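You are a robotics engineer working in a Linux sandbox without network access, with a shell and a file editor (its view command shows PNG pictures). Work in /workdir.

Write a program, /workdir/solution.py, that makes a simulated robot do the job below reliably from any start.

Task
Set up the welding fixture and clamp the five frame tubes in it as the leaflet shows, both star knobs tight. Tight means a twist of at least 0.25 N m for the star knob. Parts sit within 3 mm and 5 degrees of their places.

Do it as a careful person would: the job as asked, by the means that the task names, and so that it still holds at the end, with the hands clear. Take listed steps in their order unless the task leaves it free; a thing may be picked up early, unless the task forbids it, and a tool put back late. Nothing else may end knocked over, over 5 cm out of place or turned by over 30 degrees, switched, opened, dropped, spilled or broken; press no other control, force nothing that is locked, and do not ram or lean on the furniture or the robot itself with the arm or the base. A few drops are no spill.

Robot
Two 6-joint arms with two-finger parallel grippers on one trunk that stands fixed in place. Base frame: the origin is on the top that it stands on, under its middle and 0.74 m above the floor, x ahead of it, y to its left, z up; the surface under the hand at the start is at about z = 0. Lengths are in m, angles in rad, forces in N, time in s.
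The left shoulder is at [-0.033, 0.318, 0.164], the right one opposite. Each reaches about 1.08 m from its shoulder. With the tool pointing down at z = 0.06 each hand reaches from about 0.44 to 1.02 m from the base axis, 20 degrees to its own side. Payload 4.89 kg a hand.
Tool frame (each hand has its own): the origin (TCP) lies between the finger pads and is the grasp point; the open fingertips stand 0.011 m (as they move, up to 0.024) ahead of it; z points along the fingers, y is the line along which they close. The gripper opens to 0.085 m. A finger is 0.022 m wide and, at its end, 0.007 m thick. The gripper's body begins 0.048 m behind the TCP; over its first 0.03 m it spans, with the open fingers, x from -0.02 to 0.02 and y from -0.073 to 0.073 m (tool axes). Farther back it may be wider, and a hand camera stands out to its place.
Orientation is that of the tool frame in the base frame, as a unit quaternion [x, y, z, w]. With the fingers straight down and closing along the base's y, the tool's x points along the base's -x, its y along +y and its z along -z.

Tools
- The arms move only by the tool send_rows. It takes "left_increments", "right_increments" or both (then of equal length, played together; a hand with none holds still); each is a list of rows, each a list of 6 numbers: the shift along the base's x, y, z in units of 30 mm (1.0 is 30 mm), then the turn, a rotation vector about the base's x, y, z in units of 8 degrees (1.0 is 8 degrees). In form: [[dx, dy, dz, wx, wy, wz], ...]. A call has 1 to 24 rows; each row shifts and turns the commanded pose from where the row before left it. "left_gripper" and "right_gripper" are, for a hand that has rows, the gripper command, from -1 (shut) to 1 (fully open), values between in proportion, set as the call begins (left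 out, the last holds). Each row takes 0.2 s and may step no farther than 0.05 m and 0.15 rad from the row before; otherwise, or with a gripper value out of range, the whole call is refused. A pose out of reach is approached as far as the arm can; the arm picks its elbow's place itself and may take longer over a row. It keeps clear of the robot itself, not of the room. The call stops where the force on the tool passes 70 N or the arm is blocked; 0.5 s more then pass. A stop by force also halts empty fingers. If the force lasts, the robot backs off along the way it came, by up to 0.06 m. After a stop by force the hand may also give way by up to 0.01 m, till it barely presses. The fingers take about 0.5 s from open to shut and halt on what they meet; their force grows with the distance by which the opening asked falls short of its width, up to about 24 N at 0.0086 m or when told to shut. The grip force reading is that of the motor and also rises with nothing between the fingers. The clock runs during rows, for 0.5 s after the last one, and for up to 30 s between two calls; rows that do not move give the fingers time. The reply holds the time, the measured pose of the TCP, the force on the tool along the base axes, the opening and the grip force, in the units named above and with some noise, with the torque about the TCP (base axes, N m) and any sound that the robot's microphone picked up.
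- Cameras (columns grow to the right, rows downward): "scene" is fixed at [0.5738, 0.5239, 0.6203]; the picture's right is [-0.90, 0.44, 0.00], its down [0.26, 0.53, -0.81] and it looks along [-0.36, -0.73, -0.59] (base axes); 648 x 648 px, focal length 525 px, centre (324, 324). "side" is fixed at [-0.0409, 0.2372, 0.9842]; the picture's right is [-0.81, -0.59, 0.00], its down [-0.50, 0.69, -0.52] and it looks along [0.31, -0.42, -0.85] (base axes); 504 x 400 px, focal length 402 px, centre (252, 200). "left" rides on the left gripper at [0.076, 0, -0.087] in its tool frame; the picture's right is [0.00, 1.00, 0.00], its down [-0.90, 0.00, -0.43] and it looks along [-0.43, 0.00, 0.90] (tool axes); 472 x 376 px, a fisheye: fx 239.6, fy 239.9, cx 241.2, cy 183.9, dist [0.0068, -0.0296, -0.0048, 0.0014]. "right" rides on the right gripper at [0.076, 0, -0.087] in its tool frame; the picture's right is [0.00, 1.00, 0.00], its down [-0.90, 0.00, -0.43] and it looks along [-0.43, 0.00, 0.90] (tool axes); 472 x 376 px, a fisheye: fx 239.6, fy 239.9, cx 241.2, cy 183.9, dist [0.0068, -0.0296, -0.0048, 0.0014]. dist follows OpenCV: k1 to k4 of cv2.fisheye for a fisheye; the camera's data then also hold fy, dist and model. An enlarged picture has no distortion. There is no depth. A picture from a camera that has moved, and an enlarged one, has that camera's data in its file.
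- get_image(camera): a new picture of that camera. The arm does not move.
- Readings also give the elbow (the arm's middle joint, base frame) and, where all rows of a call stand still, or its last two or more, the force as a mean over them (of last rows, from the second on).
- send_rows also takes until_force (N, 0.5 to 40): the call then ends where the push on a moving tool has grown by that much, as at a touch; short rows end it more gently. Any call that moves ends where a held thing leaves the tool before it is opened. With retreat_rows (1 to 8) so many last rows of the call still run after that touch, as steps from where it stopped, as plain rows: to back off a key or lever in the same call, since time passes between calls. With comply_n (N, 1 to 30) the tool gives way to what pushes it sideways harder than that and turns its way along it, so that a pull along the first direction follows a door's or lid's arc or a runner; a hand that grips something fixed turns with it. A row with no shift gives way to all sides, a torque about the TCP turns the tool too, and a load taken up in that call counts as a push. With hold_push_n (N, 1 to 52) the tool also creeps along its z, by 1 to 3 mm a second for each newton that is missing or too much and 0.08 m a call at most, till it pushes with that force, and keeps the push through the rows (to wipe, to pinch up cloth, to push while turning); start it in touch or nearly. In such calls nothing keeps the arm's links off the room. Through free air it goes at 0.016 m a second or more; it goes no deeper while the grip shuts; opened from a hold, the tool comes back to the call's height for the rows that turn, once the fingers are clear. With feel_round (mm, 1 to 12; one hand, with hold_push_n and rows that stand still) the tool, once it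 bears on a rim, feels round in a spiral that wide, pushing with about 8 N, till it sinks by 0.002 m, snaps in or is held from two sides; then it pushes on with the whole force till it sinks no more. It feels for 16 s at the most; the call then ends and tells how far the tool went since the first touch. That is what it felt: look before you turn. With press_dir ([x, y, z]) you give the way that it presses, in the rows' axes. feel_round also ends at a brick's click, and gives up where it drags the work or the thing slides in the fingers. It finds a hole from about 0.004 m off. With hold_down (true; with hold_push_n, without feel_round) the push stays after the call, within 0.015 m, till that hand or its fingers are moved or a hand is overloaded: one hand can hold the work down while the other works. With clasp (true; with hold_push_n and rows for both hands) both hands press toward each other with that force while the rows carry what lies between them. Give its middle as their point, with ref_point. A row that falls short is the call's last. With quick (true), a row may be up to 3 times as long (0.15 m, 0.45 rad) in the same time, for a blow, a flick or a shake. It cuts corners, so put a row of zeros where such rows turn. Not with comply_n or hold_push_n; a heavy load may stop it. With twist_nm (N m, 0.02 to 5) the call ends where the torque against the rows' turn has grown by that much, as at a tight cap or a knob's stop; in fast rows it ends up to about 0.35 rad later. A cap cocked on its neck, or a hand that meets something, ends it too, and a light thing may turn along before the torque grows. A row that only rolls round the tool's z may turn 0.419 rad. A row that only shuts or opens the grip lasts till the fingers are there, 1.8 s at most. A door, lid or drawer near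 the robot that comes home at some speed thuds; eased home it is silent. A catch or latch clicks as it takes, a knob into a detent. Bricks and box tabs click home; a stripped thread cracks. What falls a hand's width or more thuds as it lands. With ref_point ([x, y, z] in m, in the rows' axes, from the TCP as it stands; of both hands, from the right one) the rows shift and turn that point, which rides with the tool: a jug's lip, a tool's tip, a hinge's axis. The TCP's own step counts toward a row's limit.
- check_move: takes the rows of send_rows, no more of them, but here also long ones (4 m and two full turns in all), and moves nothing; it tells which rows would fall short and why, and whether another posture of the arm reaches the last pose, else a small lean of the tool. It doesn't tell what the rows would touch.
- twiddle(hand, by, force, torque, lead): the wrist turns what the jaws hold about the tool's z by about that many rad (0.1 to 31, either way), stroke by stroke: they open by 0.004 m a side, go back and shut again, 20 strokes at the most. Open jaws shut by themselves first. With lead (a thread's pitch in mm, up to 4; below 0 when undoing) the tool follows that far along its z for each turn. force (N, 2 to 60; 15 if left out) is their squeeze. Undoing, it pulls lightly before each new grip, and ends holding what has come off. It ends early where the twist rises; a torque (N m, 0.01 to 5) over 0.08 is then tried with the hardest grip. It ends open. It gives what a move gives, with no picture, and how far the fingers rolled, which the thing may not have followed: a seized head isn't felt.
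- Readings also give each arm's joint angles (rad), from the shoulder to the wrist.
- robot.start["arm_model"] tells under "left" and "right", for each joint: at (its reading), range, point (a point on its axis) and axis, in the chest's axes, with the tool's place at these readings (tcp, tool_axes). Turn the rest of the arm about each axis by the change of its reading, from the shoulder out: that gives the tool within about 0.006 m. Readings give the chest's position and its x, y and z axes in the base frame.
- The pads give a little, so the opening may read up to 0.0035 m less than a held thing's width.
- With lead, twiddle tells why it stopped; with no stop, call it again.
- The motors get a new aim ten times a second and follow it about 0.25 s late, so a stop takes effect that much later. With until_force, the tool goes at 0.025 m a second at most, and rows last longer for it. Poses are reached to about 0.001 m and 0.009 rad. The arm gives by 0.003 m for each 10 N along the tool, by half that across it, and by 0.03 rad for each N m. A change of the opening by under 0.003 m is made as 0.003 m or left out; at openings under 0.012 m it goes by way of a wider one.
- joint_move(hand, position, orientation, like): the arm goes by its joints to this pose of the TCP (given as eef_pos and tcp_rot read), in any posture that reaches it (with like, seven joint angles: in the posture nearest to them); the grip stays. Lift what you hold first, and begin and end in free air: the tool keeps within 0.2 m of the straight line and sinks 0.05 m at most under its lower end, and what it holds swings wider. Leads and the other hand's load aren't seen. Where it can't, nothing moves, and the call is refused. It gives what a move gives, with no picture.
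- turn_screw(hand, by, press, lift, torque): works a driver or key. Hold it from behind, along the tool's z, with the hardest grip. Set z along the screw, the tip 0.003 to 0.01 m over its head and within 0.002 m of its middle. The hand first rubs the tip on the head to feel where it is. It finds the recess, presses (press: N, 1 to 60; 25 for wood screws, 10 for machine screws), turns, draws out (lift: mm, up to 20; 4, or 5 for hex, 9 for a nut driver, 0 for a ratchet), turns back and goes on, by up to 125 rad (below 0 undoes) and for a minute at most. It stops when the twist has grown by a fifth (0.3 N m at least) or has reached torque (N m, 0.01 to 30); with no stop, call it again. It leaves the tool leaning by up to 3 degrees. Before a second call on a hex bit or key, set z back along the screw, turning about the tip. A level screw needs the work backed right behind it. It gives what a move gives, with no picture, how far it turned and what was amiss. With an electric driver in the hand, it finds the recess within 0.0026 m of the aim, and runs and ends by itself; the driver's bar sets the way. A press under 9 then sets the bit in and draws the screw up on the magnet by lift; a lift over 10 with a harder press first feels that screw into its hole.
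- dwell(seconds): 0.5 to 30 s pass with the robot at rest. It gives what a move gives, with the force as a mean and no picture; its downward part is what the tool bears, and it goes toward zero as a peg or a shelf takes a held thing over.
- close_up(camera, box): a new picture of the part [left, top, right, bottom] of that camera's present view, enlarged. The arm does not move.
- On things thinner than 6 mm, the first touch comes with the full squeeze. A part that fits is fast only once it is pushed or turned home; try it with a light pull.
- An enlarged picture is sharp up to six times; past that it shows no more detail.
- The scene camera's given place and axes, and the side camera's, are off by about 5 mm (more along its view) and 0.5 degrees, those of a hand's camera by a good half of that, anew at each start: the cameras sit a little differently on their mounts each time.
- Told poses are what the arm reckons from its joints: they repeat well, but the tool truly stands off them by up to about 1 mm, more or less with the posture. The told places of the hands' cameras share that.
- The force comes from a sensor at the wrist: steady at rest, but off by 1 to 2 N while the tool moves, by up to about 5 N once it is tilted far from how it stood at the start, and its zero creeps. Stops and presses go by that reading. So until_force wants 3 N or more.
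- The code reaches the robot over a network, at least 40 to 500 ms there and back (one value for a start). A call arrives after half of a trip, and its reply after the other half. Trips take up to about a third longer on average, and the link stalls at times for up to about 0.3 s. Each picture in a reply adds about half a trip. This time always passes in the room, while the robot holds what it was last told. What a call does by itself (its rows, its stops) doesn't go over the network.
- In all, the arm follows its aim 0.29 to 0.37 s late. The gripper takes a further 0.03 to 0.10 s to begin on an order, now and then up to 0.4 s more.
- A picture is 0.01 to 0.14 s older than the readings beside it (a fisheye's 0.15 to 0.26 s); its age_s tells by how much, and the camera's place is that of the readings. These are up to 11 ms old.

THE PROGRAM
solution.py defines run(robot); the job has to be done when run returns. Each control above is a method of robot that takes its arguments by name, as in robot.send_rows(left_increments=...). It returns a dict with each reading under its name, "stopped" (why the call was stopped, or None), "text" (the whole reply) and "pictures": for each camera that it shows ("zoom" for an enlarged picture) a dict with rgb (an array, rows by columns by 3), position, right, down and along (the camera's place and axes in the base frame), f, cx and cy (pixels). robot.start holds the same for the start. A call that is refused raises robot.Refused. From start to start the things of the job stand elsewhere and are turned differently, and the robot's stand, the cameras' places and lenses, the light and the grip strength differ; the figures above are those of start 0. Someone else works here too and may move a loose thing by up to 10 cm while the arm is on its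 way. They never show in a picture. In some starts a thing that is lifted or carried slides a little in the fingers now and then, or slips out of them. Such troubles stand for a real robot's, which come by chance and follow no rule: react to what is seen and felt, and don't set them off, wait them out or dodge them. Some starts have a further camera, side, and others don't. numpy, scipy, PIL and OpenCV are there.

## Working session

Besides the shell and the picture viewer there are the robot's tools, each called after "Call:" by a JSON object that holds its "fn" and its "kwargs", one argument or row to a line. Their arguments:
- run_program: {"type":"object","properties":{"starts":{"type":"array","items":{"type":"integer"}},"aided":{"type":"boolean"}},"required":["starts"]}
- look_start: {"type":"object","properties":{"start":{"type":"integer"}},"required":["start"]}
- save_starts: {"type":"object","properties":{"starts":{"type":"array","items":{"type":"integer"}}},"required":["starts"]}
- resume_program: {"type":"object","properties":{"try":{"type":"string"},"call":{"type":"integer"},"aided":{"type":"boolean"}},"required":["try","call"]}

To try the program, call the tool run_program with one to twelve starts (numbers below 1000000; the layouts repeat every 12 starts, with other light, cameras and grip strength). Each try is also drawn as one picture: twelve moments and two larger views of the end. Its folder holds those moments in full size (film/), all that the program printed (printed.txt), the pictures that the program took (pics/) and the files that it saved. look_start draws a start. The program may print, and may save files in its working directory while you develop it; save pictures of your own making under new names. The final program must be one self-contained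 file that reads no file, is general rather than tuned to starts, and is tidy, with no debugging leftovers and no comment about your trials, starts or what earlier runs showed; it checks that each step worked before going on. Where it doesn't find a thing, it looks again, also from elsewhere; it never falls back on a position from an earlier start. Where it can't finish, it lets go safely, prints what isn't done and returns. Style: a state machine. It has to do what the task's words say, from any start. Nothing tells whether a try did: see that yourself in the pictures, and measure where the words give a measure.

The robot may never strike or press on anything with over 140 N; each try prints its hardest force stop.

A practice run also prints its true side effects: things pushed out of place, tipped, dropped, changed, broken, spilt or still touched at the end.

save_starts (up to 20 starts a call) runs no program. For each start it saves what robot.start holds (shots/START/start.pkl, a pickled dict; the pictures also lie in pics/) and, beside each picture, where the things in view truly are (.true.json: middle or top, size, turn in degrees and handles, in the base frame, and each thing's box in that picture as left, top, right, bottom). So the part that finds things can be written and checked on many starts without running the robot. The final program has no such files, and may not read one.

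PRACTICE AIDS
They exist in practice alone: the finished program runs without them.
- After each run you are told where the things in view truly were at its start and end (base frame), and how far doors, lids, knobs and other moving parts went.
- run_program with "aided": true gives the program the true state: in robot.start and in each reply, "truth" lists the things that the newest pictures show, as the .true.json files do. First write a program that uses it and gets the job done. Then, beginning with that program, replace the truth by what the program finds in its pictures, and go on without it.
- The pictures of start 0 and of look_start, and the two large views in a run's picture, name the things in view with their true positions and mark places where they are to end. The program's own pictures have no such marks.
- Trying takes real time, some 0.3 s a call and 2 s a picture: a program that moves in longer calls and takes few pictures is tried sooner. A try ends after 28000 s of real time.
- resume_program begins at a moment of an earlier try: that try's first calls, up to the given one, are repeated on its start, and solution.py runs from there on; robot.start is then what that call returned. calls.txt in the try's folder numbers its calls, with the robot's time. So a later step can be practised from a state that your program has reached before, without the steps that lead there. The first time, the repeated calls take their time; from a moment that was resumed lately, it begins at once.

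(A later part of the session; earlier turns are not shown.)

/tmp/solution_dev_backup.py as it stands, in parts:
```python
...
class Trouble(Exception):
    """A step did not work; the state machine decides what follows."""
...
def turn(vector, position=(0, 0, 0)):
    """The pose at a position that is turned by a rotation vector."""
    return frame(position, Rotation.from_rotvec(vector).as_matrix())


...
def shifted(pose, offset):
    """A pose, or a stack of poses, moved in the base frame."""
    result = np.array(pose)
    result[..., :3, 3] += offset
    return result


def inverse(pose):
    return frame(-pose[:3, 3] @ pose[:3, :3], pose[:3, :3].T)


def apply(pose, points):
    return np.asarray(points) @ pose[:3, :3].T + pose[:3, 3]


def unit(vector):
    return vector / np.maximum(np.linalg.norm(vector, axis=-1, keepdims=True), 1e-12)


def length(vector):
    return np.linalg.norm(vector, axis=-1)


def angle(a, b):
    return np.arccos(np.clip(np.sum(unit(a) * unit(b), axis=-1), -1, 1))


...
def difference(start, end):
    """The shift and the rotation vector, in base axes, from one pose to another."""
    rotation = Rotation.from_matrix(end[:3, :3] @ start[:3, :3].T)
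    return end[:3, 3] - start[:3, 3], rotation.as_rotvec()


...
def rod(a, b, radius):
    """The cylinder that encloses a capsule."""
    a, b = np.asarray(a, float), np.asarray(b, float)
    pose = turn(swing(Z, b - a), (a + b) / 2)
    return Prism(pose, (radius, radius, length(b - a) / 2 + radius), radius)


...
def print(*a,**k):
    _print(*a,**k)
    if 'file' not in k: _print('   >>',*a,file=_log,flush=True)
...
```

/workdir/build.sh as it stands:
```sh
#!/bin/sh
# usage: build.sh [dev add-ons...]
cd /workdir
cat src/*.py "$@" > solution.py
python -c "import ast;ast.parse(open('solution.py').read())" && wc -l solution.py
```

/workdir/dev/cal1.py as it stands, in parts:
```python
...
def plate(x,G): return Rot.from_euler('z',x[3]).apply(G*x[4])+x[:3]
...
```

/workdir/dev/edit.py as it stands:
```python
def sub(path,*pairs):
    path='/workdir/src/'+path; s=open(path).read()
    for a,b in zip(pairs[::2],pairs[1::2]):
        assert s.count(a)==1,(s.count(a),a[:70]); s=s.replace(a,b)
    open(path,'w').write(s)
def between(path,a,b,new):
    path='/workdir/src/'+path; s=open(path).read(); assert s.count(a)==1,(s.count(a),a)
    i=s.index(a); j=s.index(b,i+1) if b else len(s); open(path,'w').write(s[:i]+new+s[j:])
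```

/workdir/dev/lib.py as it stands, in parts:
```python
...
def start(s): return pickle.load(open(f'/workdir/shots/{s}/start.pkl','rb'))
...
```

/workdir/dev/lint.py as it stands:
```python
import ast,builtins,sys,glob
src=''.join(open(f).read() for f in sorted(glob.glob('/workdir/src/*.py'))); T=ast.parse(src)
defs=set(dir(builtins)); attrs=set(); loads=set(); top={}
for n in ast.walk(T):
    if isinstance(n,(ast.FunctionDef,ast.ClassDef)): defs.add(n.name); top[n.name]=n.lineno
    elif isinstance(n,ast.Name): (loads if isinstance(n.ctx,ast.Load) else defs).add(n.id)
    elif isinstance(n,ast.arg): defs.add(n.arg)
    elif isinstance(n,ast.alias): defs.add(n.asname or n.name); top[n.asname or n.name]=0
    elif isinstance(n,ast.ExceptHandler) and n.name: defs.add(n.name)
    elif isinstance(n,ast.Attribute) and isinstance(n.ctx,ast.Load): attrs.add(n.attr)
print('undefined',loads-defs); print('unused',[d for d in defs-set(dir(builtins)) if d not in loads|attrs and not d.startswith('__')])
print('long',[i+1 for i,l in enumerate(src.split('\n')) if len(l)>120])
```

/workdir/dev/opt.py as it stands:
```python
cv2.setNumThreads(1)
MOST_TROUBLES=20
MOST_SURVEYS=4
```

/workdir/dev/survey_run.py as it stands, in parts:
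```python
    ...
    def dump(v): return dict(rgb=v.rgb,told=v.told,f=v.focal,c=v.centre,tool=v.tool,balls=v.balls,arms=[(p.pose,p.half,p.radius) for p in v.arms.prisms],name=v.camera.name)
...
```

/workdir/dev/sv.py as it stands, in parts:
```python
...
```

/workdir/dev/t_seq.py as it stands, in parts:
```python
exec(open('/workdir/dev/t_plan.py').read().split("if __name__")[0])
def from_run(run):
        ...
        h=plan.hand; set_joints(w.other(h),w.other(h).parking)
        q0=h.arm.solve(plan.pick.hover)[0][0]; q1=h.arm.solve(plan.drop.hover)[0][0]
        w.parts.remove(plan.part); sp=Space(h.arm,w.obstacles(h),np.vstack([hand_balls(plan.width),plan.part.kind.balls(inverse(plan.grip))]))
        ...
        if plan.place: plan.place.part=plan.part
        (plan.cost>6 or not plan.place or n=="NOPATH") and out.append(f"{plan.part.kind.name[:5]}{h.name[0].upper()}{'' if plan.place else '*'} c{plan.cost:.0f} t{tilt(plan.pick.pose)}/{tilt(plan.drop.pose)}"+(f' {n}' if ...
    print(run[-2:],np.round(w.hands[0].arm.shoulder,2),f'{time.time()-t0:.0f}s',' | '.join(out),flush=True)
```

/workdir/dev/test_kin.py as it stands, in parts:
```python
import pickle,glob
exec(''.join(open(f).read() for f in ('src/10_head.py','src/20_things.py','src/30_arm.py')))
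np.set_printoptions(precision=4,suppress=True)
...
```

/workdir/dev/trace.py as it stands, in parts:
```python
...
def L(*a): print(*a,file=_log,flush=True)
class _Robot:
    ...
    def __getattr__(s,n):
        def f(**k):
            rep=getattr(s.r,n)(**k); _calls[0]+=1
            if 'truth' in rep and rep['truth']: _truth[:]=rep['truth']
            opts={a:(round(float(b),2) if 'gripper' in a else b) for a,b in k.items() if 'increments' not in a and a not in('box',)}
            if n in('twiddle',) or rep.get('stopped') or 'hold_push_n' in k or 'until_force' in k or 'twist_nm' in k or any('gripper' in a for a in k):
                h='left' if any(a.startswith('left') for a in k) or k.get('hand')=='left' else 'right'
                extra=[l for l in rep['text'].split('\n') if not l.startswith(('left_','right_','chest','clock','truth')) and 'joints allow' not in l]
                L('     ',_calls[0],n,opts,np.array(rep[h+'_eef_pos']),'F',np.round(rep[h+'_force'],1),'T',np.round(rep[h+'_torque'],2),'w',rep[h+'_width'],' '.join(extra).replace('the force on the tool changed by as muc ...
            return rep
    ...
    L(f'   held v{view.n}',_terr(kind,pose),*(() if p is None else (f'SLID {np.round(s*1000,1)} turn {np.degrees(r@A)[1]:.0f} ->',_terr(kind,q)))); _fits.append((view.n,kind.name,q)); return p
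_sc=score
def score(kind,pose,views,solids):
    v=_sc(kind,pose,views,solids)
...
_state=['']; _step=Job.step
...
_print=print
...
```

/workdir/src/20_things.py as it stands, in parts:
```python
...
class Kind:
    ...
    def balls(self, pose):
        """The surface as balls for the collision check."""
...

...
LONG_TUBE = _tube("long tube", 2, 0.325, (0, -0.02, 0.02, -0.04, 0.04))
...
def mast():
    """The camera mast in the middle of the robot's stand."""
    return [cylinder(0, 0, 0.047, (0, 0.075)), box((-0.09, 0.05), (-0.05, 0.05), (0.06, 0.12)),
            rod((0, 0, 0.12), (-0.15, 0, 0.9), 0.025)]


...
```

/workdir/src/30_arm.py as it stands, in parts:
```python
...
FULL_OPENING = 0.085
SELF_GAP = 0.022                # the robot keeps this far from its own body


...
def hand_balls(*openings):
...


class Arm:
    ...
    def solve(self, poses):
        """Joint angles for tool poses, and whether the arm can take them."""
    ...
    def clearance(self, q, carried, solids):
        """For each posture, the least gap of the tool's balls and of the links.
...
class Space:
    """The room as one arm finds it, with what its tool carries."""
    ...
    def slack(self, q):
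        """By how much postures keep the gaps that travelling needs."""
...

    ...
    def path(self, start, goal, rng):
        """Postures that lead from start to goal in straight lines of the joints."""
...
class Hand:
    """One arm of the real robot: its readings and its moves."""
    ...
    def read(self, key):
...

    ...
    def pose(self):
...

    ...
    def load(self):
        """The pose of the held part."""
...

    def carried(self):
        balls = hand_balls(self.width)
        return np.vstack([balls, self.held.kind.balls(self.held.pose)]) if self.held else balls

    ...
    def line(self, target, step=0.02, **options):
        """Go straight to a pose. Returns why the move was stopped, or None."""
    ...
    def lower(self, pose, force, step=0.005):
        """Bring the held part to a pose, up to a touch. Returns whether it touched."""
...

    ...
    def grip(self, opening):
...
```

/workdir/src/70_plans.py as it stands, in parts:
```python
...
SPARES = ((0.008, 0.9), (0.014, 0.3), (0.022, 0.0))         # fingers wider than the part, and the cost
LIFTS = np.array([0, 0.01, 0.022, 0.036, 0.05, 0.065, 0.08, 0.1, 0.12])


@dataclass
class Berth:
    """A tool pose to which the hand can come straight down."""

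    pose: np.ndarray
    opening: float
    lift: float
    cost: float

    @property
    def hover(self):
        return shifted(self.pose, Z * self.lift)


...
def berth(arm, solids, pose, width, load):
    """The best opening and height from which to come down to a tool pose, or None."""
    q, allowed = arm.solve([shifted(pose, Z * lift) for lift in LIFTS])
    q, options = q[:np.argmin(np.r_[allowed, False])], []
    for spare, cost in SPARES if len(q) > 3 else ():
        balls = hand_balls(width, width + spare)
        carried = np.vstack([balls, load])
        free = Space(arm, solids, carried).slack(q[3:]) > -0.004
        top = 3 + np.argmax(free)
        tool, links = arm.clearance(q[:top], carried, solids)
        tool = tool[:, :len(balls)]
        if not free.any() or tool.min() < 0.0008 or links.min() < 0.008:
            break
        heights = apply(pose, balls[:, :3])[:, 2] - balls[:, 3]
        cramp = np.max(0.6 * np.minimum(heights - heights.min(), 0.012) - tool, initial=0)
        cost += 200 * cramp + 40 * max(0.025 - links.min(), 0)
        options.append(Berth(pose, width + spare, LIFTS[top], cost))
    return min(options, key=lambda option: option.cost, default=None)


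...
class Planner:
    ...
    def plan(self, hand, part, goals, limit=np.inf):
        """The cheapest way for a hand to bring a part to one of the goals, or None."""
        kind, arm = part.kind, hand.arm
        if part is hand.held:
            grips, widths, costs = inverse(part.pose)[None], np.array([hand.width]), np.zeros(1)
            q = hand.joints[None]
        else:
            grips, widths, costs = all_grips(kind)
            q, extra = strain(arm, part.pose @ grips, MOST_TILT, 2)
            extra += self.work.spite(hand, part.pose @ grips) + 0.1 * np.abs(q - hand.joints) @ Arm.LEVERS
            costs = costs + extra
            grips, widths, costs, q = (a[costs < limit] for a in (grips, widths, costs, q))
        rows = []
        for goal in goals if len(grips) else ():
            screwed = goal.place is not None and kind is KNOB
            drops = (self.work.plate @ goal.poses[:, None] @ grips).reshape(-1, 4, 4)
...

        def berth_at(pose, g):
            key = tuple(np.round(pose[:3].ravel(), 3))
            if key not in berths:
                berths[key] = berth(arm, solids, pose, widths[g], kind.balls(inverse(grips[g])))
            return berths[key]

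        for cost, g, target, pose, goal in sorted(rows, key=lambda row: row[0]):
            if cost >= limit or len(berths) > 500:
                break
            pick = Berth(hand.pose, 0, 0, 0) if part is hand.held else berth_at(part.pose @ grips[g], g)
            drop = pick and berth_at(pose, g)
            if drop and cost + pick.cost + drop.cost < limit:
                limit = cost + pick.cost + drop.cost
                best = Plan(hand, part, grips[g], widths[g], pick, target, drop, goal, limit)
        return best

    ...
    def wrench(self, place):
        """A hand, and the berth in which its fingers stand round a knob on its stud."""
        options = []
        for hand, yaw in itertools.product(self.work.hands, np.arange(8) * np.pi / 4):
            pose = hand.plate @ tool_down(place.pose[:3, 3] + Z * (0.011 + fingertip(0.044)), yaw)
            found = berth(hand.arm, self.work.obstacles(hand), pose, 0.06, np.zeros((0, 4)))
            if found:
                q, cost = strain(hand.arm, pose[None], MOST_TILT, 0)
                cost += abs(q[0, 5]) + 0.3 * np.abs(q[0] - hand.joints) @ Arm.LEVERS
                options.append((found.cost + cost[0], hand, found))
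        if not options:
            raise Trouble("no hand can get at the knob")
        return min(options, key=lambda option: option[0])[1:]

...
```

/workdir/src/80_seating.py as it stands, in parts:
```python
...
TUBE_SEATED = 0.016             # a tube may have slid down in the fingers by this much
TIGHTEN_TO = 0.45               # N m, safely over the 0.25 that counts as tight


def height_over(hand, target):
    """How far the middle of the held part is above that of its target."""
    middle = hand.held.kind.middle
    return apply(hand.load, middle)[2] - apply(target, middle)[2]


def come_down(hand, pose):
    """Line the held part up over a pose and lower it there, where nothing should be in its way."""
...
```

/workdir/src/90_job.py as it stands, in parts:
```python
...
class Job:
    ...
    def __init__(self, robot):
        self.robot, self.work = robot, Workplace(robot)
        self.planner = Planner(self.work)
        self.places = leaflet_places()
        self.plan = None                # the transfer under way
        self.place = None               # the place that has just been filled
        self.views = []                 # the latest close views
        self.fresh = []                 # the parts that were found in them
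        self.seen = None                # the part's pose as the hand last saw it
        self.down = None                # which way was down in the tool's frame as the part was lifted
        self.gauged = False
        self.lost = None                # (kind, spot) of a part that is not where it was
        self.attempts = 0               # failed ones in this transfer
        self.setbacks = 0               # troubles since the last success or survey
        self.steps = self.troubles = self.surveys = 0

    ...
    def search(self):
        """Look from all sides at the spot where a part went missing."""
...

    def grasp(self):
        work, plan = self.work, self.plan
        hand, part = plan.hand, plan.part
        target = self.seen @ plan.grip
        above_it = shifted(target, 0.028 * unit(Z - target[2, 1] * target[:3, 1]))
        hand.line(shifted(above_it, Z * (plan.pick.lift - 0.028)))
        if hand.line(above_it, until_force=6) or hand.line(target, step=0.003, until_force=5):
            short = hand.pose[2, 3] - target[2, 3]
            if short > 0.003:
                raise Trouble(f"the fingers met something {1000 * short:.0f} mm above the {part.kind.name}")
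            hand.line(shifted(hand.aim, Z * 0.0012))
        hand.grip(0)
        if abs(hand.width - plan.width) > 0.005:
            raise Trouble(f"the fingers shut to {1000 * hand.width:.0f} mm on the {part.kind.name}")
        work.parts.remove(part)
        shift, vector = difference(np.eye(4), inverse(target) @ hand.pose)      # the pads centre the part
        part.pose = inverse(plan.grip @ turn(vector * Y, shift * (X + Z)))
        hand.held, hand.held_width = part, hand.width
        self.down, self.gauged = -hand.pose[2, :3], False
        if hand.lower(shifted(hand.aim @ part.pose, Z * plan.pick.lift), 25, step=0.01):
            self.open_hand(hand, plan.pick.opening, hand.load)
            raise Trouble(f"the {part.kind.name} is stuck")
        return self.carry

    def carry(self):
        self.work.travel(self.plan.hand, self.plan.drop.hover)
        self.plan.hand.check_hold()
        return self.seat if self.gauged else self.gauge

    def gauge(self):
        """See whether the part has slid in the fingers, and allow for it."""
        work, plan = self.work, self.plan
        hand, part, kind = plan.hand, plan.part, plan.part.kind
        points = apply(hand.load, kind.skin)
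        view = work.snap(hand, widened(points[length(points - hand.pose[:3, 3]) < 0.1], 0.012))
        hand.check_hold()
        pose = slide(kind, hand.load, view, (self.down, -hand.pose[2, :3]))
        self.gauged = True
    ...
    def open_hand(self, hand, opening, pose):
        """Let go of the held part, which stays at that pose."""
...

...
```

```bash
cd /workdir && python - <<'E'
import sys; sys.path.insert(0,'/workdir/dev')
from edit import *
sub('20_things.py',"rod((0, 0, 0.12), (-0.15, 0, 0.9), 0.025)]","rod((0, 0, 0.12), (-0.15, 0, 0.9), 0.025), rod((-0.02, 0, 0.22), (-0.15, 0, 0.9), 0.045)]")
sub('70_plans.py',
"""LIFTS = np.array([0, 0.01, 0.022, 0.036, 0.05, 0.065, 0.08, 0.1, 0.12])
""","""LIFTS = np.array([0, 0.01, 0.022, 0.036, 0.05, 0.065, 0.08, 0.1, 0.12])
NO_LOAD = np.zeros((0, 4))
""",
"""    lift: float
    cost: float

    @property
    def hover""","""    lift: float
    cost: float
    way_out: tuple = ()         # the offsets through which the load is lifted away

    @property
    def hover""",
"""        options.append(Berth(pose, width + spare, LIFTS[top], cost))
    return min(options, key=lambda option: option.cost, default=None)
""","""        options.append(Berth(pose, width + spare, LIFTS[top], cost, (Z * LIFTS[top],)))
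    return min(options, key=lambda option: option.cost, default=None)


def low_berth(arm, solids, pose, width, load):
    \"\"\"A berth for a part under the arm's own shoulder, which has to be drawn out before it can rise; or None.\"\"\"
    outward = (pose[:3, 3] - arm.shoulder) * (1, 1, 0)
    found = length(outward) < 0.4 and berth(arm, solids, pose, width, NO_LOAD)
    space = Space(arm, solids, np.vstack([hand_balls(width), load]))
    for reach, veer in itertools.product((0.06, 0.11, 0.16), (0, 0.5, -0.5)) if found else ():
        step = apply(turn(Z * veer), reach * unit(outward))
        way = np.array([Z * 0.044, Z * 0.044 + step, Z * 0.08 + step])
        offsets = np.linspace(way[:-1], way[1:], 8, axis=1).reshape(-1, 3)
        q, allowed = arm.solve([shifted(pose, offset) for offset in offsets])
        tool, links = arm.clearance(q, space.carried, solids)
        if allowed.all() and tool.min() > 0.004 and links.min() > 0.008 and space.slack(q[-1:])[0] > 0:
            return replace(found, way_out=tuple(way), cost=found.cost + 1 + 5 * reach)
    return None
""",
"""        def berth_at(pose, g):
            key = tuple(np.round(pose[:3].ravel(), 3))
            if key not in berths:
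                berths[key] = berth(arm, solids, pose, widths[g], kind.balls(inverse(grips[g])))
            return berths[key]
""","""        def berth_at(pose, g, finder=berth):
            key = finder, *np.round(pose[:3].ravel(), 3)
            if key not in berths:
                berths[key] = finder(arm, solids, pose, widths[g], kind.balls(inverse(grips[g])))
            return berths[key]
""",
"""            pick = Berth(hand.pose, 0, 0, 0) if part is hand.held else berth_at(part.pose @ grips[g], g)
            drop =""","""            if part is hand.held:
                pick = Berth(hand.pose, 0, 0, 0)
            else:
                pick = berth_at(part.pose @ grips[g], g) or berth_at(part.pose @ grips[g], g, low_berth)
            drop =""",
"len(berths) > 500","len(berths) > 800",
"pose, 0.06, np.zeros((0, 4)))","pose, 0.06, NO_LOAD)")
sub('90_job.py',
"""        if hand.lower(shifted(hand.aim @ part.pose, Z * plan.pick.lift), 25, step=0.01):
            self.open_hand(hand, plan.pick.opening, hand.load)
            raise Trouble(f"the {part.kind.name} is stuck")
        return self.carry
""","""        lifted, *onward = (shifted(hand.aim @ part.pose, offset) for offset in plan.pick.way_out)
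        if hand.lower(lifted, 25, step=0.01):
            self.open_hand(hand, plan.pick.opening, hand.load)
            raise Trouble(f"the {part.kind.name} is stuck")
        if any(hand.lower(pose, 6) for pose in onward):
            raise Trouble(f"the {part.kind.name} met something as it was drawn out")
        return self.carry
""")
s=open('dev/t_seq.py').read()
s=s.replace("q0=h.arm.solve(plan.pick.hover)[0][0]","q0=h.arm.solve(shifted(plan.pick.pose,plan.pick.way_out[-1]))[0][0]").replace('(plan.cost>6 or','(plan.cost>6 or len(plan.pick.way_out)>1 or').replace("""+(f' {n}' if n=='NOPATH' else ''))""","""+(f' {n}' if n=='NOPATH' else '')+(f' LOW{np.round(plan.pick.way_out[1][:2],2)}' if len(plan.pick.way_out)>1 else ''))""")
open('dev/t_seq.py','w').write(s)
s=open('dev/trace.py').read()
s=s.replace("""            if n in('twiddle',) or""","""            if 'leant' in rep['text']: _print('LEANT call',_calls[0],_state[0],[l for l in rep['text'].split('\\n') if 'leant' in l]); L('   LEANT',rep['left_joint angles'],rep['right_joint angles'])
            if n in('twiddle',) or 'leant' in rep['text'] or 'heard' in rep['text'] or""")
open('dev/trace.py','w').write(s)
E
(python dev/t_seq.py 019_start3{6,7,8,9} 019_start4{0,7} > /tmp/sa1.txt 2>&1 & python dev/t_seq.py 019_start4{2,3,4,5,6} > /tmp/sb1.txt 2>&1; wait; cat /tmp/sa1.txt /tmp/sb1.txt)
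```

```text
36 [ 0.06 -0.42  0.16] 12s long R c8 t15/15 LOW[ 0.04 -0.1 ]
37 [ 0.06 -0.42  0.16] 19s stop R* c9 t30/60 | stop R* c10 t0/0 | stop R c7 t45/45 | shortR c7 t15/15
38 [ 0.06 -0.42  0.16] 15s stop R* c11 t15/15 | stop L c9 t60/30
39 [ 0.06 -0.42  0.16] 21s shortR* c11 t45/45
40 [ 0.06 -0.42  0.16] 11s long R* c11 t30/30 | shortR* c11 t45/45 LOW[ 0.01 -0.06]
47 [ 0.06 -0.42  0.16] 16s 
42 [ 0.06 -0.42  0.16] 19s long R c6 t15/15 LOW[ 0.01 -0.06] | shortR* c12 t45/45 LOW[ 0.04 -0.04]
43 [ 0.06 -0.42  0.16] 16s long R c7 t30/30 | stop R c7 t45/45
44 [ 0.06 -0.42  0.16] 26s stop R* c9 t0/0 | stop R c8 t45/45 | shortR* c12 t45/45 LOW[ 0.01 -0.06] | thickR c8 t45/45
45 [ 0.06 -0.42  0.16] 17s corneR c8 t35/45 | long R* c10 t30/30 | stop R c6 t30/30
46 [ 0.06 -0.42  0.16] 10s 
```

```bash
cd /workdir && cat > /tmp/tq.py <<'E'
exec(open('/workdir/dev/lib.py').read())
import re,os
num=lambda s: np.array(list(map(float,s.split())))
rows=[]
for run in sorted(glob.glob('/workdir/runs/01[79]_start*')):
    t=open(run+'/trace.txt').read().split('\n')
    for i,l in enumerate(t):
        m=re.match(r'\s+approach v(\d+) (long tube|clamp bar|short tube) .*?(?:truth_err \[([^\]]*)\])?( tilt.*)?$',l)
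        if not m: continue
        seg=t[i+1:i+12]; R={}
        for s in seg:
            k=re.search(r"\{([^}]*)\} \[([^\]]*)\] F \[([^\]]*)\] T \[([^\]]*)\]",s)
            if k:
                key='a' if "force': 6" in k[1] else 'b' if "force': 5" in k[1] else 'c' if "force': 25" in k[1] else None
                if key and key not in R: R[key]=(num(k[3]),num(k[4]))
        h=[re.search(r'held v(\d+) (?:truth_err \[([^\]]*)\])?',s) for s in seg]; h=[x for x in h if x]
        if len(R)<3 or not h: continue
        a=pickle.load(open(f'{run}/views/{m[1]}.pkl','rb')); g=pickle.load(open(f'{run}/views/{h[0][1]}.pkl','rb'))
        rows.append((run[-11:],m[1],m[2],a['tool'],g['held'][1],R,h[0][2]))
pickle.dump(rows,open('/tmp/tq.pkl','wb'))
for L in (0.12,0.14,0.15,0.16,0.17,0.18,0.2):
    d=[(r[5]['a'][1]-r[5]['b'][1]+L*np.cross(r[3][:3,2],r[5]['a'][0]-r[5]['b'][0])) for r in rows]; print(L,np.round(1.48*np.median(np.abs(d),0),4),np.std(d,0).round(4))
L=0.16
for name in ('long tube','clamp bar','short tube'):
    print(name,'weight',np.median([(r[5]['a'][0][2]+r[5]['b'][0][2])/2-r[5]['c'][0][2] for r in rows if r[2]==name]))
out=[]
for run,v,name,tool,hp,R,te in rows:
    if name!='long tube': continue
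    z=tool[:3,2]; ts={k:T+L*np.cross(z,F) for k,(F,T) in R.items()}; d=ts['c']-(ts['a']+ts['b'])/2
    W=-3.5*Z; com=tool[:3,:3]@hp[:3,3]+L*z; ax=tool[:3,:3]@hp[:3,2]; per=np.cross(ax,W)
    off=(d-np.cross(com,W))@per/(per@per); out.append(f"{run[-2:]}:{v} t{np.degrees(angle(z,-Z)):.0f} {off*1000:.0f}")
print(' | '.join(out))
E
python /tmp/tq.py
```

```text
0.12 [0.0147 0.0149 0.0147] [0.0157 0.0142 0.011 ]
0.14 [0.012  0.0143 0.0147] [0.0138 0.013  0.0111]
0.15 [0.0147 0.0148 0.0147] [0.0147 0.0138 0.0112]
0.16 [0.0148 0.0147 0.0147] [0.0166 0.0154 0.0113]
0.17 [0.0165 0.0178 0.0147] [0.0193 0.0176 0.0115]
0.18 [0.0207 0.0178 0.0147] [0.0224 0.0201 0.0117]
0.2 [0.0294 0.0257 0.0147] [0.0295 0.026  0.0121]
long tube weight 4.25
clamp bar weight 2.05
short tube weight 2.15
24:46 t0 5 | 24:50 t15 -38 | 25:50 t0 4 | 25:54 t15 -61 | 25:64 t0 7 | 26:47 t0 2 | 26:51 t0 4 | 27:60 t0 -0 | 27:64 t0 -6 | 28:46 t0 6 | 28:50 t30 -17 | 28:53 t0 -8 | 29:51 t0 -3 | 29:55 t0 4 | 30:47 t15 171 | 30:51 t15 -3 | 31:50 t0 1 | 31:54 t30 -3 | 32:55 t9 -5 | 32:59 t0 1 | 33:46 t0 4 | 33:50 t30 -0 | 34:46 t0 -3 | 34:50 t15 -5 | 35:51 t0 -3 | 35:55 t0 -2 | 36:46 t0 0 | 36:50 t15 -89 | 37:50 t0 -35 | 37:79 t0 -0 | 37:83 t15 3 | 38:51 t0 -0 | 38:55 t0 0 | 39:55 t0 -5 | 39:59 t0 0 | 40:46 t0 2 | 40:50 t30 -5 | 40:53 t0 -1 | 41:60 t0 -1 | 41:64 t0 17 | 42:47 t15 21 | 42:51 t15 -4 | 43:50 t0 -0 | 43:54 t30 -1 | 44:46 t0 4 | 44:50 t0 10 | 45:46 t0 1 | 45:50 t30 -6 | 45:53 t0 -2 | 46:46 t0 -2 | 46:50 t15 0 | 47:56 t0 -6 | 47:60 t0 -1
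```

```bash
cd /workdir && python - <<'E'
import sys; sys.path.insert(0,'/workdir/dev')
from edit import *
sub('30_arm.py',
"""SELF_GAP = 0.022                # the robot keeps this far from its own body
""","""SELF_GAP = 0.022                # the hand and its load keep this far from the robot's own body
SENSOR = -0.14 * Z              # the force sensor's place in the tool frame
""",
"""    def carried(self):
""","""    @property
    def wrist_torque(self):
        \"\"\"The torque about the sensor, which is free of the force reading's noise.\"\"\"
        return self.read("torque") - np.cross(self.pose[:3, :3] @ SENSOR, self.read("force"))

    def carried(self):
""")
sub('80_seating.py',
"""TIGHTEN_TO = 0.45               # N m, safely over the 0.25 that counts as tight
""","""TIGHTEN_TO = 0.45               # N m, safely over the 0.25 that counts as tight
LONG_TUBE_WEIGHT = -3.5 * Z


def imbalance(hand, torque_when_empty):
    \"\"\"How far along itself a lifted long tube is off its supposed place, by the torque of its weight.\"\"\"
    expected = np.cross(hand.load[:3, 3] - apply(hand.pose, SENSOR), LONG_TUBE_WEIGHT)
    per_metre = np.cross(hand.load[:3, 2], LONG_TUBE_WEIGHT)
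    return abs((hand.wrist_torque - torque_when_empty - expected) @ per_metre) / (per_metre @ per_metre)
""")
between('90_job.py',"    def grasp(self):","    def carry(self):",'''    def grasp(self):
        work, plan = self.work, self.plan
        hand, part = plan.hand, plan.part
        target = self.seen @ plan.grip
        above_it = shifted(target, 0.028 * unit(Z - target[2, 1] * target[:3, 1]))
        hand.line(shifted(above_it, Z * (plan.pick.lift - 0.028)))
        self.empty_torque = hand.wrist_torque
        if hand.line(above_it, until_force=6) or hand.line(target, step=0.003, until_force=5):
            short = hand.pose[2, 3] - target[2, 3]
            if short > 0.003:
                raise Trouble(f"the fingers met something {1000 * short:.0f} mm above the {part.kind.name}")
            hand.line(shifted(hand.aim, Z * 0.0012))
        hand.grip(0)
        if abs(hand.width - plan.width) > 0.005:
            raise Trouble(f"the fingers shut to {1000 * hand.width:.0f} mm on the {part.kind.name}")
        work.parts.remove(part)
        shift, vector = difference(np.eye(4), inverse(target) @ hand.pose)      # the pads centre the part
        part.pose = inverse(plan.grip @ turn(vector * Y, shift * (X + Z)))
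        hand.held, hand.held_width = part, hand.width
        self.down, self.gauged = -hand.pose[2, :3], False
        return self.lift

    def lift(self):
        """Lift the part into free air. One that does not come as it should is left where it was."""
        hand, kind, pick = self.plan.hand, self.plan.part.kind, self.plan.pick
        lying = hand.aim @ hand.held.pose
        lifted, *onward = (shifted(lying, offset) for offset in pick.way_out)
        stuck = hand.lower(lifted, 25, step=0.01)
        if stuck or kind is LONG_TUBE and imbalance(hand, self.empty_torque) > 0.02:
            hand.lower(lying, 12, step=0.003)
            self.open_hand(hand, pick.opening, hand.load)
            raise Trouble(f"the {kind.name} {'is stuck' if stuck else 'hangs out of balance'}")
        if any(hand.lower(pose, 6) for pose in onward):
            raise Trouble(f"the {kind.name} met something as it was drawn out")
        return self.carry

''')
sub('90_job.py',"""        self.gauged = False
        self.lost""","""        self.empty_torque = None        # at the wrist, before the part was taken
        self.gauged = False
        self.lost""")
s=open('dev/trace.py').read()
s=s.replace("_sc=score\n","""_ib=imbalance
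def imbalance(h,t):
    v=_ib(h,t); L(f'   imbalance {1000*v:.0f}'); return v
_sc=score
""")
open('dev/trace.py','w').write(s)
E
python dev/lint.py; for s in 38 42 43 45 47; do echo "=== $s"; grep -n -B7 -A7 ">> \(verify\|seat\|grasp\|approach\|No star\)" runs/019_start$s/trace.txt | grep -v "^[0-9]*-\(recover\|   TROUBLE\|carry\|gauge\)" | sed 's/send_rows//; s/ T \[[^]]*\]//' | cut -c1-150; done
```

```text
undefined set()
unused ['_']
long []
=== 38
244-release call 342 clock 801.6
245-      343  {'left_gripper': 0.11} [0.4062 0.0608 0.0806] F [ 0.5 -0.3 -0.6] w 0.0473 
246-      344  {'until_force': 15} [0.4049 0.0608 0.1164] F [ 0.8 -0.2 -0.6] w 0.0473 
247-choose call 344 clock 806.9
248-verify call 344 clock 806.9
249-      345  {'left_gripper': 1.0} [0.4048 0.0608 0.1163] F [ 0.8 -0.2 -0.1] w 0.0853 
250-   verify v65 short tube score 0.36/0.00 at [0.404 0.064 0.052] truth_err [ -1.1   3.2 -13.1] tilt 11
251:   >> verify: the short tube does not show in its place
254-search call 350 clock 818.8
255-   stock v66-69 7s gone []
256-   found short tube 0.50 [0.405 0.062 0.062] up [-0.96  0.18  0.19] truth_err [ 0.4  1.2 -2.5] tilt 11 
257-choose call 362 clock 841.1
258-   plan left short tube [0.405 0.062 0.062] -> step 4, short tube 2 of 2 cost 0.6 tilt 15/0
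=== 42
75-   held v39 truth_err [ 0.6 -0.1 -7.8] tilt 17
76-seat call 172 clock 350.9
77-      173  {'until_force': 10} [ 0.3332 -0.2649  0.1043] F [-0.2  0.7 -1.8] w 0.0239 
78-      174  {'until_force': 8} [ 0.3331 -0.265   0.0951] F [-0.4  0.6 -1.9] w 0.0239 
79-      175  {'until_force': 8} [ 0.3338 -0.2653  0.0806] F [-0.3  0.2 -1.3] w 0.0239 stopped in row 11 (left hand): TOUCH
80-      176  {'hold_push_n': 14, 'feel_round': 4, 'press_dir': [0, 0, -1]} [ 0.3375 -0.2583  0.0756] F [-1.3  2.9  7. ] w 0.0239 the left tool went s
81:   >> seat: the corner block stopped 8 mm above its place
84-      179  {'until_force': 25} [ 0.3375 -0.2582  0.112 ] F [-0.1 -0.3 -2.2] w 0.0239 
87-   held v40 truth_err [ 1.2  0.1 -6. ] tilt 1
88-seat call 182 clock 380.6
--
190-   plan right short tube [ 0.328 -0.855  0.013] -> step 4, short tube 1 of 2 cost 0.4 tilt 0/0
191-inspect call 280 clock 574.4
192-   inspect v54 short tube score 0.89/0.77 at [ 0.328 -0.854  0.013] truth_err [-0.  -0.1 -0.5] tilt 0
193-   plan right short tube [ 0.328 -0.854  0.013] -> step 4, short tube 1 of 2 cost 0.2 tilt 0/0
194-approach call 286 clock 592.2
195-      287  {'right_gripper': 0.11} [ 0.3981 -0.8924  0.1791] F [-0.6  1.1 -0.6] w 0.0471 
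196-   approach v55 short tube score 0.00/0.77 at [ 0.328 -0.854  0.013] 
197:   >> approach: the short tube does not show where it should be
200-      292  {'until_force': 25} [ 0.3288 -0.854   0.1143] F [ 0.2  1.1 -1. ] w 0.0471 
201-search call 293 clock 601.2
202-      294  {'right_gripper': 1.0} [ 0.3288 -0.8539  0.114 ] F [ 0.4  1.3 -0.9] w 0.0853 
203-   stock v56-59 2s gone []
204-   found short tube 0.82 [ 0.286 -0.766  0.013] up [0. 1. 0.] truth_err [ 1.1 -1.3 -0.5] tilt 0 
=== 43
276-   plan right stop pin [ 0.345 -0.322  0.026] -> step 5, stop pin 2 of 4 cost 1.1 tilt 0/0
277-approach call 364 clock 782.9
278-      365  {'right_gripper': 0.08} [ 0.3765 -0.2562  0.168 ] F [-0.9  0.5 -0.6] w 0.0461 
279-   approach v70 stop pin score 0.98/0.43 at [ 0.344 -0.323  0.026] truth_err [ 0.3 -1.1  0. ] tilt 0
280-grasp call 368 clock 789.3
281-      370  {'until_force': 6} [ 0.3445 -0.3226  0.0792] F [ 0.2 -0.2  0.3] w 0.0461 
282-      371  {'until_force': 5} [ 0.3443 -0.3227  0.0616] F [-0.5 -0.3  1. ] w 0.0461 stopped in row 9 (right hand): TOUCH
283:   >> grasp: the fingers met something 11 mm above the stop pin
286-      373  {'until_force': 25} [ 0.3443 -0.3226  0.1209] F [ 0.   0.  -0.4] w 0.0461 
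287-search call 374 clock 802.6
288-      375  {'right_gripper': 1.0} [ 0.3443 -0.3226  0.1214] F [ 0.2 -0.4 -0.2] w 0.0851 
289-   stock v71-74 1s gone []
290-   found stop pin 0.78 [ 0.344 -0.322  0.026] up [0. 0. 1.] truth_err [-0.   0.1  0. ] tilt 0 
=== 45
422-      503  {'right_gripper': 0.18} [ 0.4549 -1.1002  0.1958] F [1.1 0.5 0.3] w 0.05 
423-   approach v93 clamp bar score 0.92/0.70 at [ 0.481 -1.019  0.005] truth_err [ 0.9 -1.3  0. ] tilt 0
424-grasp call 506 clock 1067.3
425-      508  {'until_force': 6} [ 0.4806 -1.0191  0.0537] F [-0.3  0.6  0.3] w 0.05 
426-      509  {'until_force': 5} [ 0.481  -1.0197  0.0261] F [0.3 0.9 0.3] w 0.05 
427-      510  {'right_gripper': -1.0} [ 0.481  -1.0198  0.0263] F [-0.4  0.5 -0.4] w 0.0281 
428-      511  {'until_force': 25} [ 0.481  -1.0192  0.0913] F [0.1 0.3 0. ] w 0.0 stopped in row 7 (right hand): the held thing left the tool; the co
429:   >> grasp: the clamp bar is not in the fingers
432-      513  {'right_gripper': -0.72} [ 0.481  -1.0191  0.0911] F [ 0.3  0.6 -0.1] w 0.0121 
433-      514  {'until_force': 25} [ 0.4808 -1.0192  0.1215] F [0.3 0.4 0.1] w 0.0121 
434-search call 515 clock 1086.2
435-      516  {'right_gripper': 1.0} [ 0.4808 -1.0192  0.1214] F [ 0.3  0.5 -0.1] w 0.0851 
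436-   stock v94-97 1s gone []
=== 47
69-   plan left corner block [0.523 0.4   0.029] -> step 2, corner block 3 of 4 cost 0.5 tilt 0/0
70-inspect call 173 clock 356.9
71-   inspect v42 corner block score 0.74/0.80 at [0.523 0.4   0.029] truth_err [-0.4  0.2  0. ] tilt 0
72-   plan left corner block [0.523 0.4   0.029] -> step 2, corner block 3 of 4 cost 0.3 tilt 0/0
73-approach call 181 clock 380.8
74-      182  {'left_gripper': 0.08} [0.5559 0.3305 0.184 ] F [0.3 0.  1. ] w 0.0464 
75-   approach v43 corner block score -0.07/0.80 at [0.523 0.4   0.029] 
76:   >> approach: the corner block does not show where it should be
79-      188  {'until_force': 25} [0.5212 0.3747 0.1207] F [ 0.5 -0.4  0.1] w 0.0464 
80-search call 188 clock 389.0
81-      189  {'left_gripper': 1.0} [0.5212 0.3747 0.1207] F [ 0.2 -0.2  0.4] w 0.0851 
82-   stock v44-47 2s gone []
83-   found corner block 0.88 [0.592 0.406 0.026] up [0.2  0.2  0.96] truth_err [ 0.7  0.9 -0.1] tilt 17 
--
483-approach call 604 clock 1223.6
484-      605  {'left_gripper': 0.18} [ 0.1279 -0.2686  0.2071] F [0.  0.4 1.2] w 0.0503 
485-   approach v104 thick washer score 0.96/0.63 at [ 0.149 -0.303  0.004] truth_err [1.1 1.1 0. ] tilt 0
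486-grasp call 608 clock 1229.0
487-      610  {'until_force': 6} [ 0.1543 -0.3063  0.0885] F [-0.6  0.   1.9] w 0.0503 left hand out of reach, approached as far as the arm can: row 
488-      611  {'until_force': 5} [ 0.1544 -0.3065  0.0878] F [ 0.1 -0.4  1.2] w 0.0503 
489-      612  {'left_gripper': -1.0} [ 0.1544 -0.3065  0.0878] F [ 0.1 -0.6  1.5] w 0.0 
490:   >> grasp: the fingers shut to 0 mm on the thick washer
493-      615  {'left_gripper': -0.72} [ 0.1544 -0.3065  0.0878] F [-0.1 -0.2  1.4] w 0.012 
494-search call 615 clock 1240.3
495-      616  {'left_gripper': 1.0} [ 0.1546 -0.3062  0.0874] F [1.3 2.1 0. ] w 0.0851 
496-   stock v105-108 12s gone ['star knob']
497-   found thick washer 0.86 [ 0.149 -0.303  0.004] up [0. 0. 1.] truth_err [0.8 1.2 0. ] tilt 0 
--
555-      692  {'right_gripper': 0.65} [ 0.4048 -0.115   0.113 ] F [ 0.6  0.5 -0.4] w 0.0699 
556-      694 twiddle {'hand': 'right', 'by': 20, 'force': 20, 'torque': 0.45, 'lead': 1.5} [ 0.404  -0.116   0.1157] F [ 0.1  1.1 -0.1] w 0.0652 fing
557-      695  {'until_force': 15} [ 0.4035 -0.1159  0.1561] F [ 0.7 -0.4 -0.6] w 0.0652 
558-      696  {'right_gripper': -0.53} [ 0.4036 -0.1159  0.1561] F [ 0.8  0.  -0.9] w 0.0196 
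559-      697  {'until_force': 4} [ 0.404  -0.116   0.1371] F [0.  0.7 0.5] w 0.0196 stopped in row 12 (right hand): TOUCH
560-      698  {'until_force': 25} [ 0.4038 -0.1163  0.1766] F [ 0.4  0.8 -1.2] w 0.0196 
561-choose call 698 clock 1569.5
562:   >> No star knob is known.
563-survey call 698 clock 1569.5
564-      741  {'right_gripper': 1.0} [-0.2182 -0.7941  0.3917] F [ 0.4  0.4 -0.2] w 0.0851 
565-   stock v115-132 5s gone []
566-   found star knob 0.64 [ 0.302 -0.466  0.022] up [0. 0. 1.]  
567-   known [('knob', 0.64)]
568-choose call 761 clock 1688.5
569-   plan right star knob [ 0.302 -0.466  0.022] -> step 9, star knob 2 of 2 cost 3.5 tilt 0/0
```

```bash
cd /workdir && sed -n 222,244p runs/019_start38/trace.txt | sed 's/send_rows//; s/ T \[[^]]*\]//' | cut -c1-150; sed -n 60,96p runs/019_start42/trace.txt | sed 's/send_rows//; s/ T \[[^]]*\]//' | cut -c1-330; python dev/sv.py 019_start42 330 4 37 38 39 40
```

```text
   inspect v62 short tube score 0.64/0.77 at [ 0.304 -0.421  0.013] truth_err [ 1.3 -1.3 -0.5] tilt 0
   plan left short tube [ 0.304 -0.421  0.013] -> step 4, short tube 2 of 2 cost 0.3 tilt 0/0
approach call 321 clock 755.2
      322  {'left_gripper': 0.11} [ 0.2913 -0.4279  0.1974] F [ 1.1  0.4 -0.3] w 0.0473 
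   approach v63 short tube score 0.62/0.77 at [ 0.304 -0.421  0.013] truth_err [ 1.  -1.2 -0.5] tilt 0
grasp call 325 clock 761.3
      327  {'until_force': 6} [ 0.3042 -0.4208  0.0572] F [ 0.3  0.3 -0.1] w 0.0473 
      328  {'until_force': 5} [ 0.3042 -0.421   0.0294] F [ 0.9 -0.3  0. ] w 0.0473 
      329  {'left_gripper': -1.0} [ 0.3041 -0.421   0.0296] F [ 0.8 -0.3  0. ] w 0.0248 
      330  {'until_force': 25} [ 0.3041 -0.4207  0.0942] F [ 0.3  0.3 -2.1] w 0.0248 
carry call 330 clock 774.3
gauge call 332 clock 780.8
   held v64 truth_err [ 1.7 -0.8 -0.6] tilt 1
seat call 334 clock 782.1
      335  {'until_force': 10} [0.4063 0.0562 0.1057] F [ 0.8  0.2 -1.3] w 0.0248 
      336  {'until_force': 8} [0.4062 0.0561 0.0918] F [ 0.3  0.  -0.7] w 0.0248 
      337  {'until_force': 4} [0.4009 0.0566 0.092 ] F [ 0.9 -0.2 -1.4] w 0.0248 stopped in row 9 (left hand): TOUCH
      338  {'until_force': 10} [0.405  0.0565 0.0849] F [-0.9  1.1  6.1] w 0.0248 
      339  {'until_force': 10} [0.406  0.0562 0.0807] F [4.  0.3 0. ] w 0.0248 stopped in row 6 (left hand): TOUCH
      340  {'until_force': 20} [0.4059 0.0562 0.0821] F [ 4.1  0.5 -1.5] w 0.0248 
      341  {'until_force': 6} [0.4059 0.0609 0.082 ] F [ 1.5 -2.2 -0.9] w 0.0248 stopped in row 8 (left hand): TOUCH
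      342  {'until_force': 8} [0.4061 0.0608 0.0807] F [ 4.9 -1.4 -0.3] w 0.0248 stopped in row 6 (left hand): TOUCH
release call 342 clock 801.6
choose call 154 clock 315.2
   plan left corner block [ 0.56  -0.014  0.026] -> step 2, corner block 4 of 4 cost 1.3 tilt 17/0
inspect call 154 clock 315.2
   inspect v37 corner block score 0.73/0.65 at [ 0.561 -0.014  0.026] truth_err [ 2.5 -0.6 -0.1] tilt 5
   plan left corner block [ 0.561 -0.014  0.026] -> step 2, corner block 4 of 4 cost 1.1 tilt 17/0
approach call 160 clock 331.0
      161  {'left_gripper': 0.08} [0.6043 0.02   0.1842] F [-0.9  0.4  0.6] w 0.0465 
   approach v38 corner block score 0.79/0.65 at [ 0.561 -0.016  0.026] truth_err [ 2.4 -2.9  0.4] tilt 5
grasp call 164 clock 336.0
      166  {'until_force': 6} [0.547  0.0146 0.0657] F [-0.1  0.4  0.7] w 0.0465 
      167  {'until_force': 5} [0.549  0.0096 0.0378] F [-0.1  0.7  1. ] w 0.0465 
      168  {'left_gripper': -1.0} [0.5491 0.0097 0.0381] F [-0.4  0.6  1.3] w 0.0239 
      169  {'until_force': 25} [0.549  0.0099 0.1033] F [ 0.5 -0.1 -2.6] w 0.0239 
carry call 169 clock 346.9
gauge call 170 clock 350.0
   held v39 truth_err [ 0.6 -0.1 -7.8] tilt 17
seat call 172 clock 350.9
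      173  {'until_force': 10} [ 0.3332 -0.2649  0.1043] F [-0.2  0.7 -1.8] w 0.0239 
      174  {'until_force': 8} [ 0.3331 -0.265   0.0951] F [-0.4  0.6 -1.9] w 0.0239 
      175  {'until_force': 8} [ 0.3338 -0.2653  0.0806] F [-0.3  0.2 -1.3] w 0.0239 stopped in row 11 (left hand): TOUCH
      176  {'hold_push_n': 14, 'feel_round': 4, 'press_dir': [0, 0, -1]} [ 0.3375 -0.2583  0.0756] F [-1.3  2.9  7. ] w 0.0239 the left tool went since the first touch: [0.0042, 0.0072, -0.0047]
   >> seat: the corner block stopped 8 mm above its place
   TROUBLE
recover call 176 clock 373.5
      179  {'until_force': 25} [ 0.3375 -0.2582  0.112 ] F [-0.1 -0.3 -2.2] w 0.0239 
carry call 179 clock 378.2
gauge call 180 clock 379.7
   held v40 truth_err [ 1.2  0.1 -6. ] tilt 1
seat call 182 clock 380.6
      183  {'until_force': 10} [ 0.3337 -0.2659  0.1038] F [-0.6  0.5 -2.1] w 0.0239 
      184  {'until_force': 8} [ 0.333  -0.2653  0.0947] F [-0.5  0.5 -1.6] w 0.0239 
      185  {'until_force': 8} [ 0.3335 -0.2655  0.0758] F [-0.4  0.3 -1.9] w 0.0239 stopped in row 13 (left hand): TOUCH
      186  {'hold_push_n': 14, 'feel_round': 4, 'press_dir': [0, 0, -1]} [ 0.3357 -0.265   0.0638] F [-0.7 -0.1 -1.6] w 0.0239 the left tool went since the first touch: [0.0023, 0.0007, -0.0117] stopped in row 4 (left hand): it sank and bears again, or is held from two sides; the commanded pose is now the measured one
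release call 186 clock 391.0
      187  {'left_gripper': 0.08} [ 0.3358 -0.265   0.0638] F [-1.1  0.2  0.5] w 0.0465 
      188  {'until_force': 15} [ 0.3355 -0.2648  0.0999] F [-0.3 -0.2  0.3] w 0.0465 
choose call 188 clock 394.7
```

View /workdir/v/fits.png

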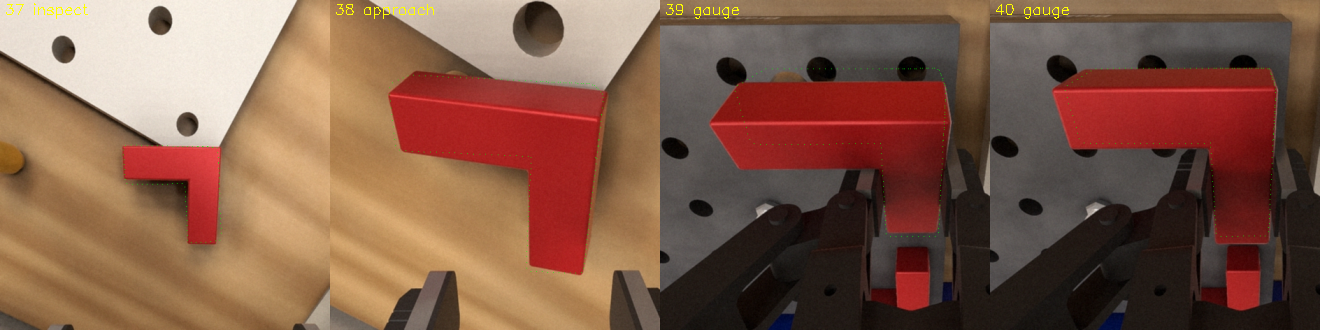

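```bash
cd /workdir && cat > dev/dropper.py <<'E'

# ---- development only: drop parts on purpose
_rng=[None]; _drops=[0]; _gl3=Hand.glide
_P={'corner block':0.12,'long tube':0.2,'short tube':0.25,'stop pin':0.2,'clamp bar':0.35,'thick washer':0.4,'star knob':0.45}
def _glide3(h,q,target=None):
    if _rng[0] is None: _rng[0]=np.random.default_rng(int(h.robot.start['pictures']['scene']['rgb'].sum()))
    r=_rng[0]
    if h.held and target is not None and _state[0]=='carry' and not _J.gauged and _J.attempts==0 and _drops[0]<7 and r.random()<_P[h.held.kind.name]:
        f=r.uniform(0.25,1.0); _gl3(h,h.joints+f*(q-h.joints)); _drops[0]+=1
        _print(f'DROP {h.held.kind.name} at',np.round(apply(h.load,h.held.kind.middle)-_J.work.plate[:3,3],2),'call',_calls[0]); L('   >> DROP',h.held.kind.name,apply(h.load,h.held.kind.middle))
        h.grip(h.width+0.012); h.grip(0)
        raise Trouble('dropped')
    _gl3(h,q,target)
Hand.glide=_glide3
E
echo "cv2.setNumThreads(1)" > dev/opt.py; ./build.sh dev/trace.py dev/dropper.py dev/opt.py
```

```text
2456 solution.py
```

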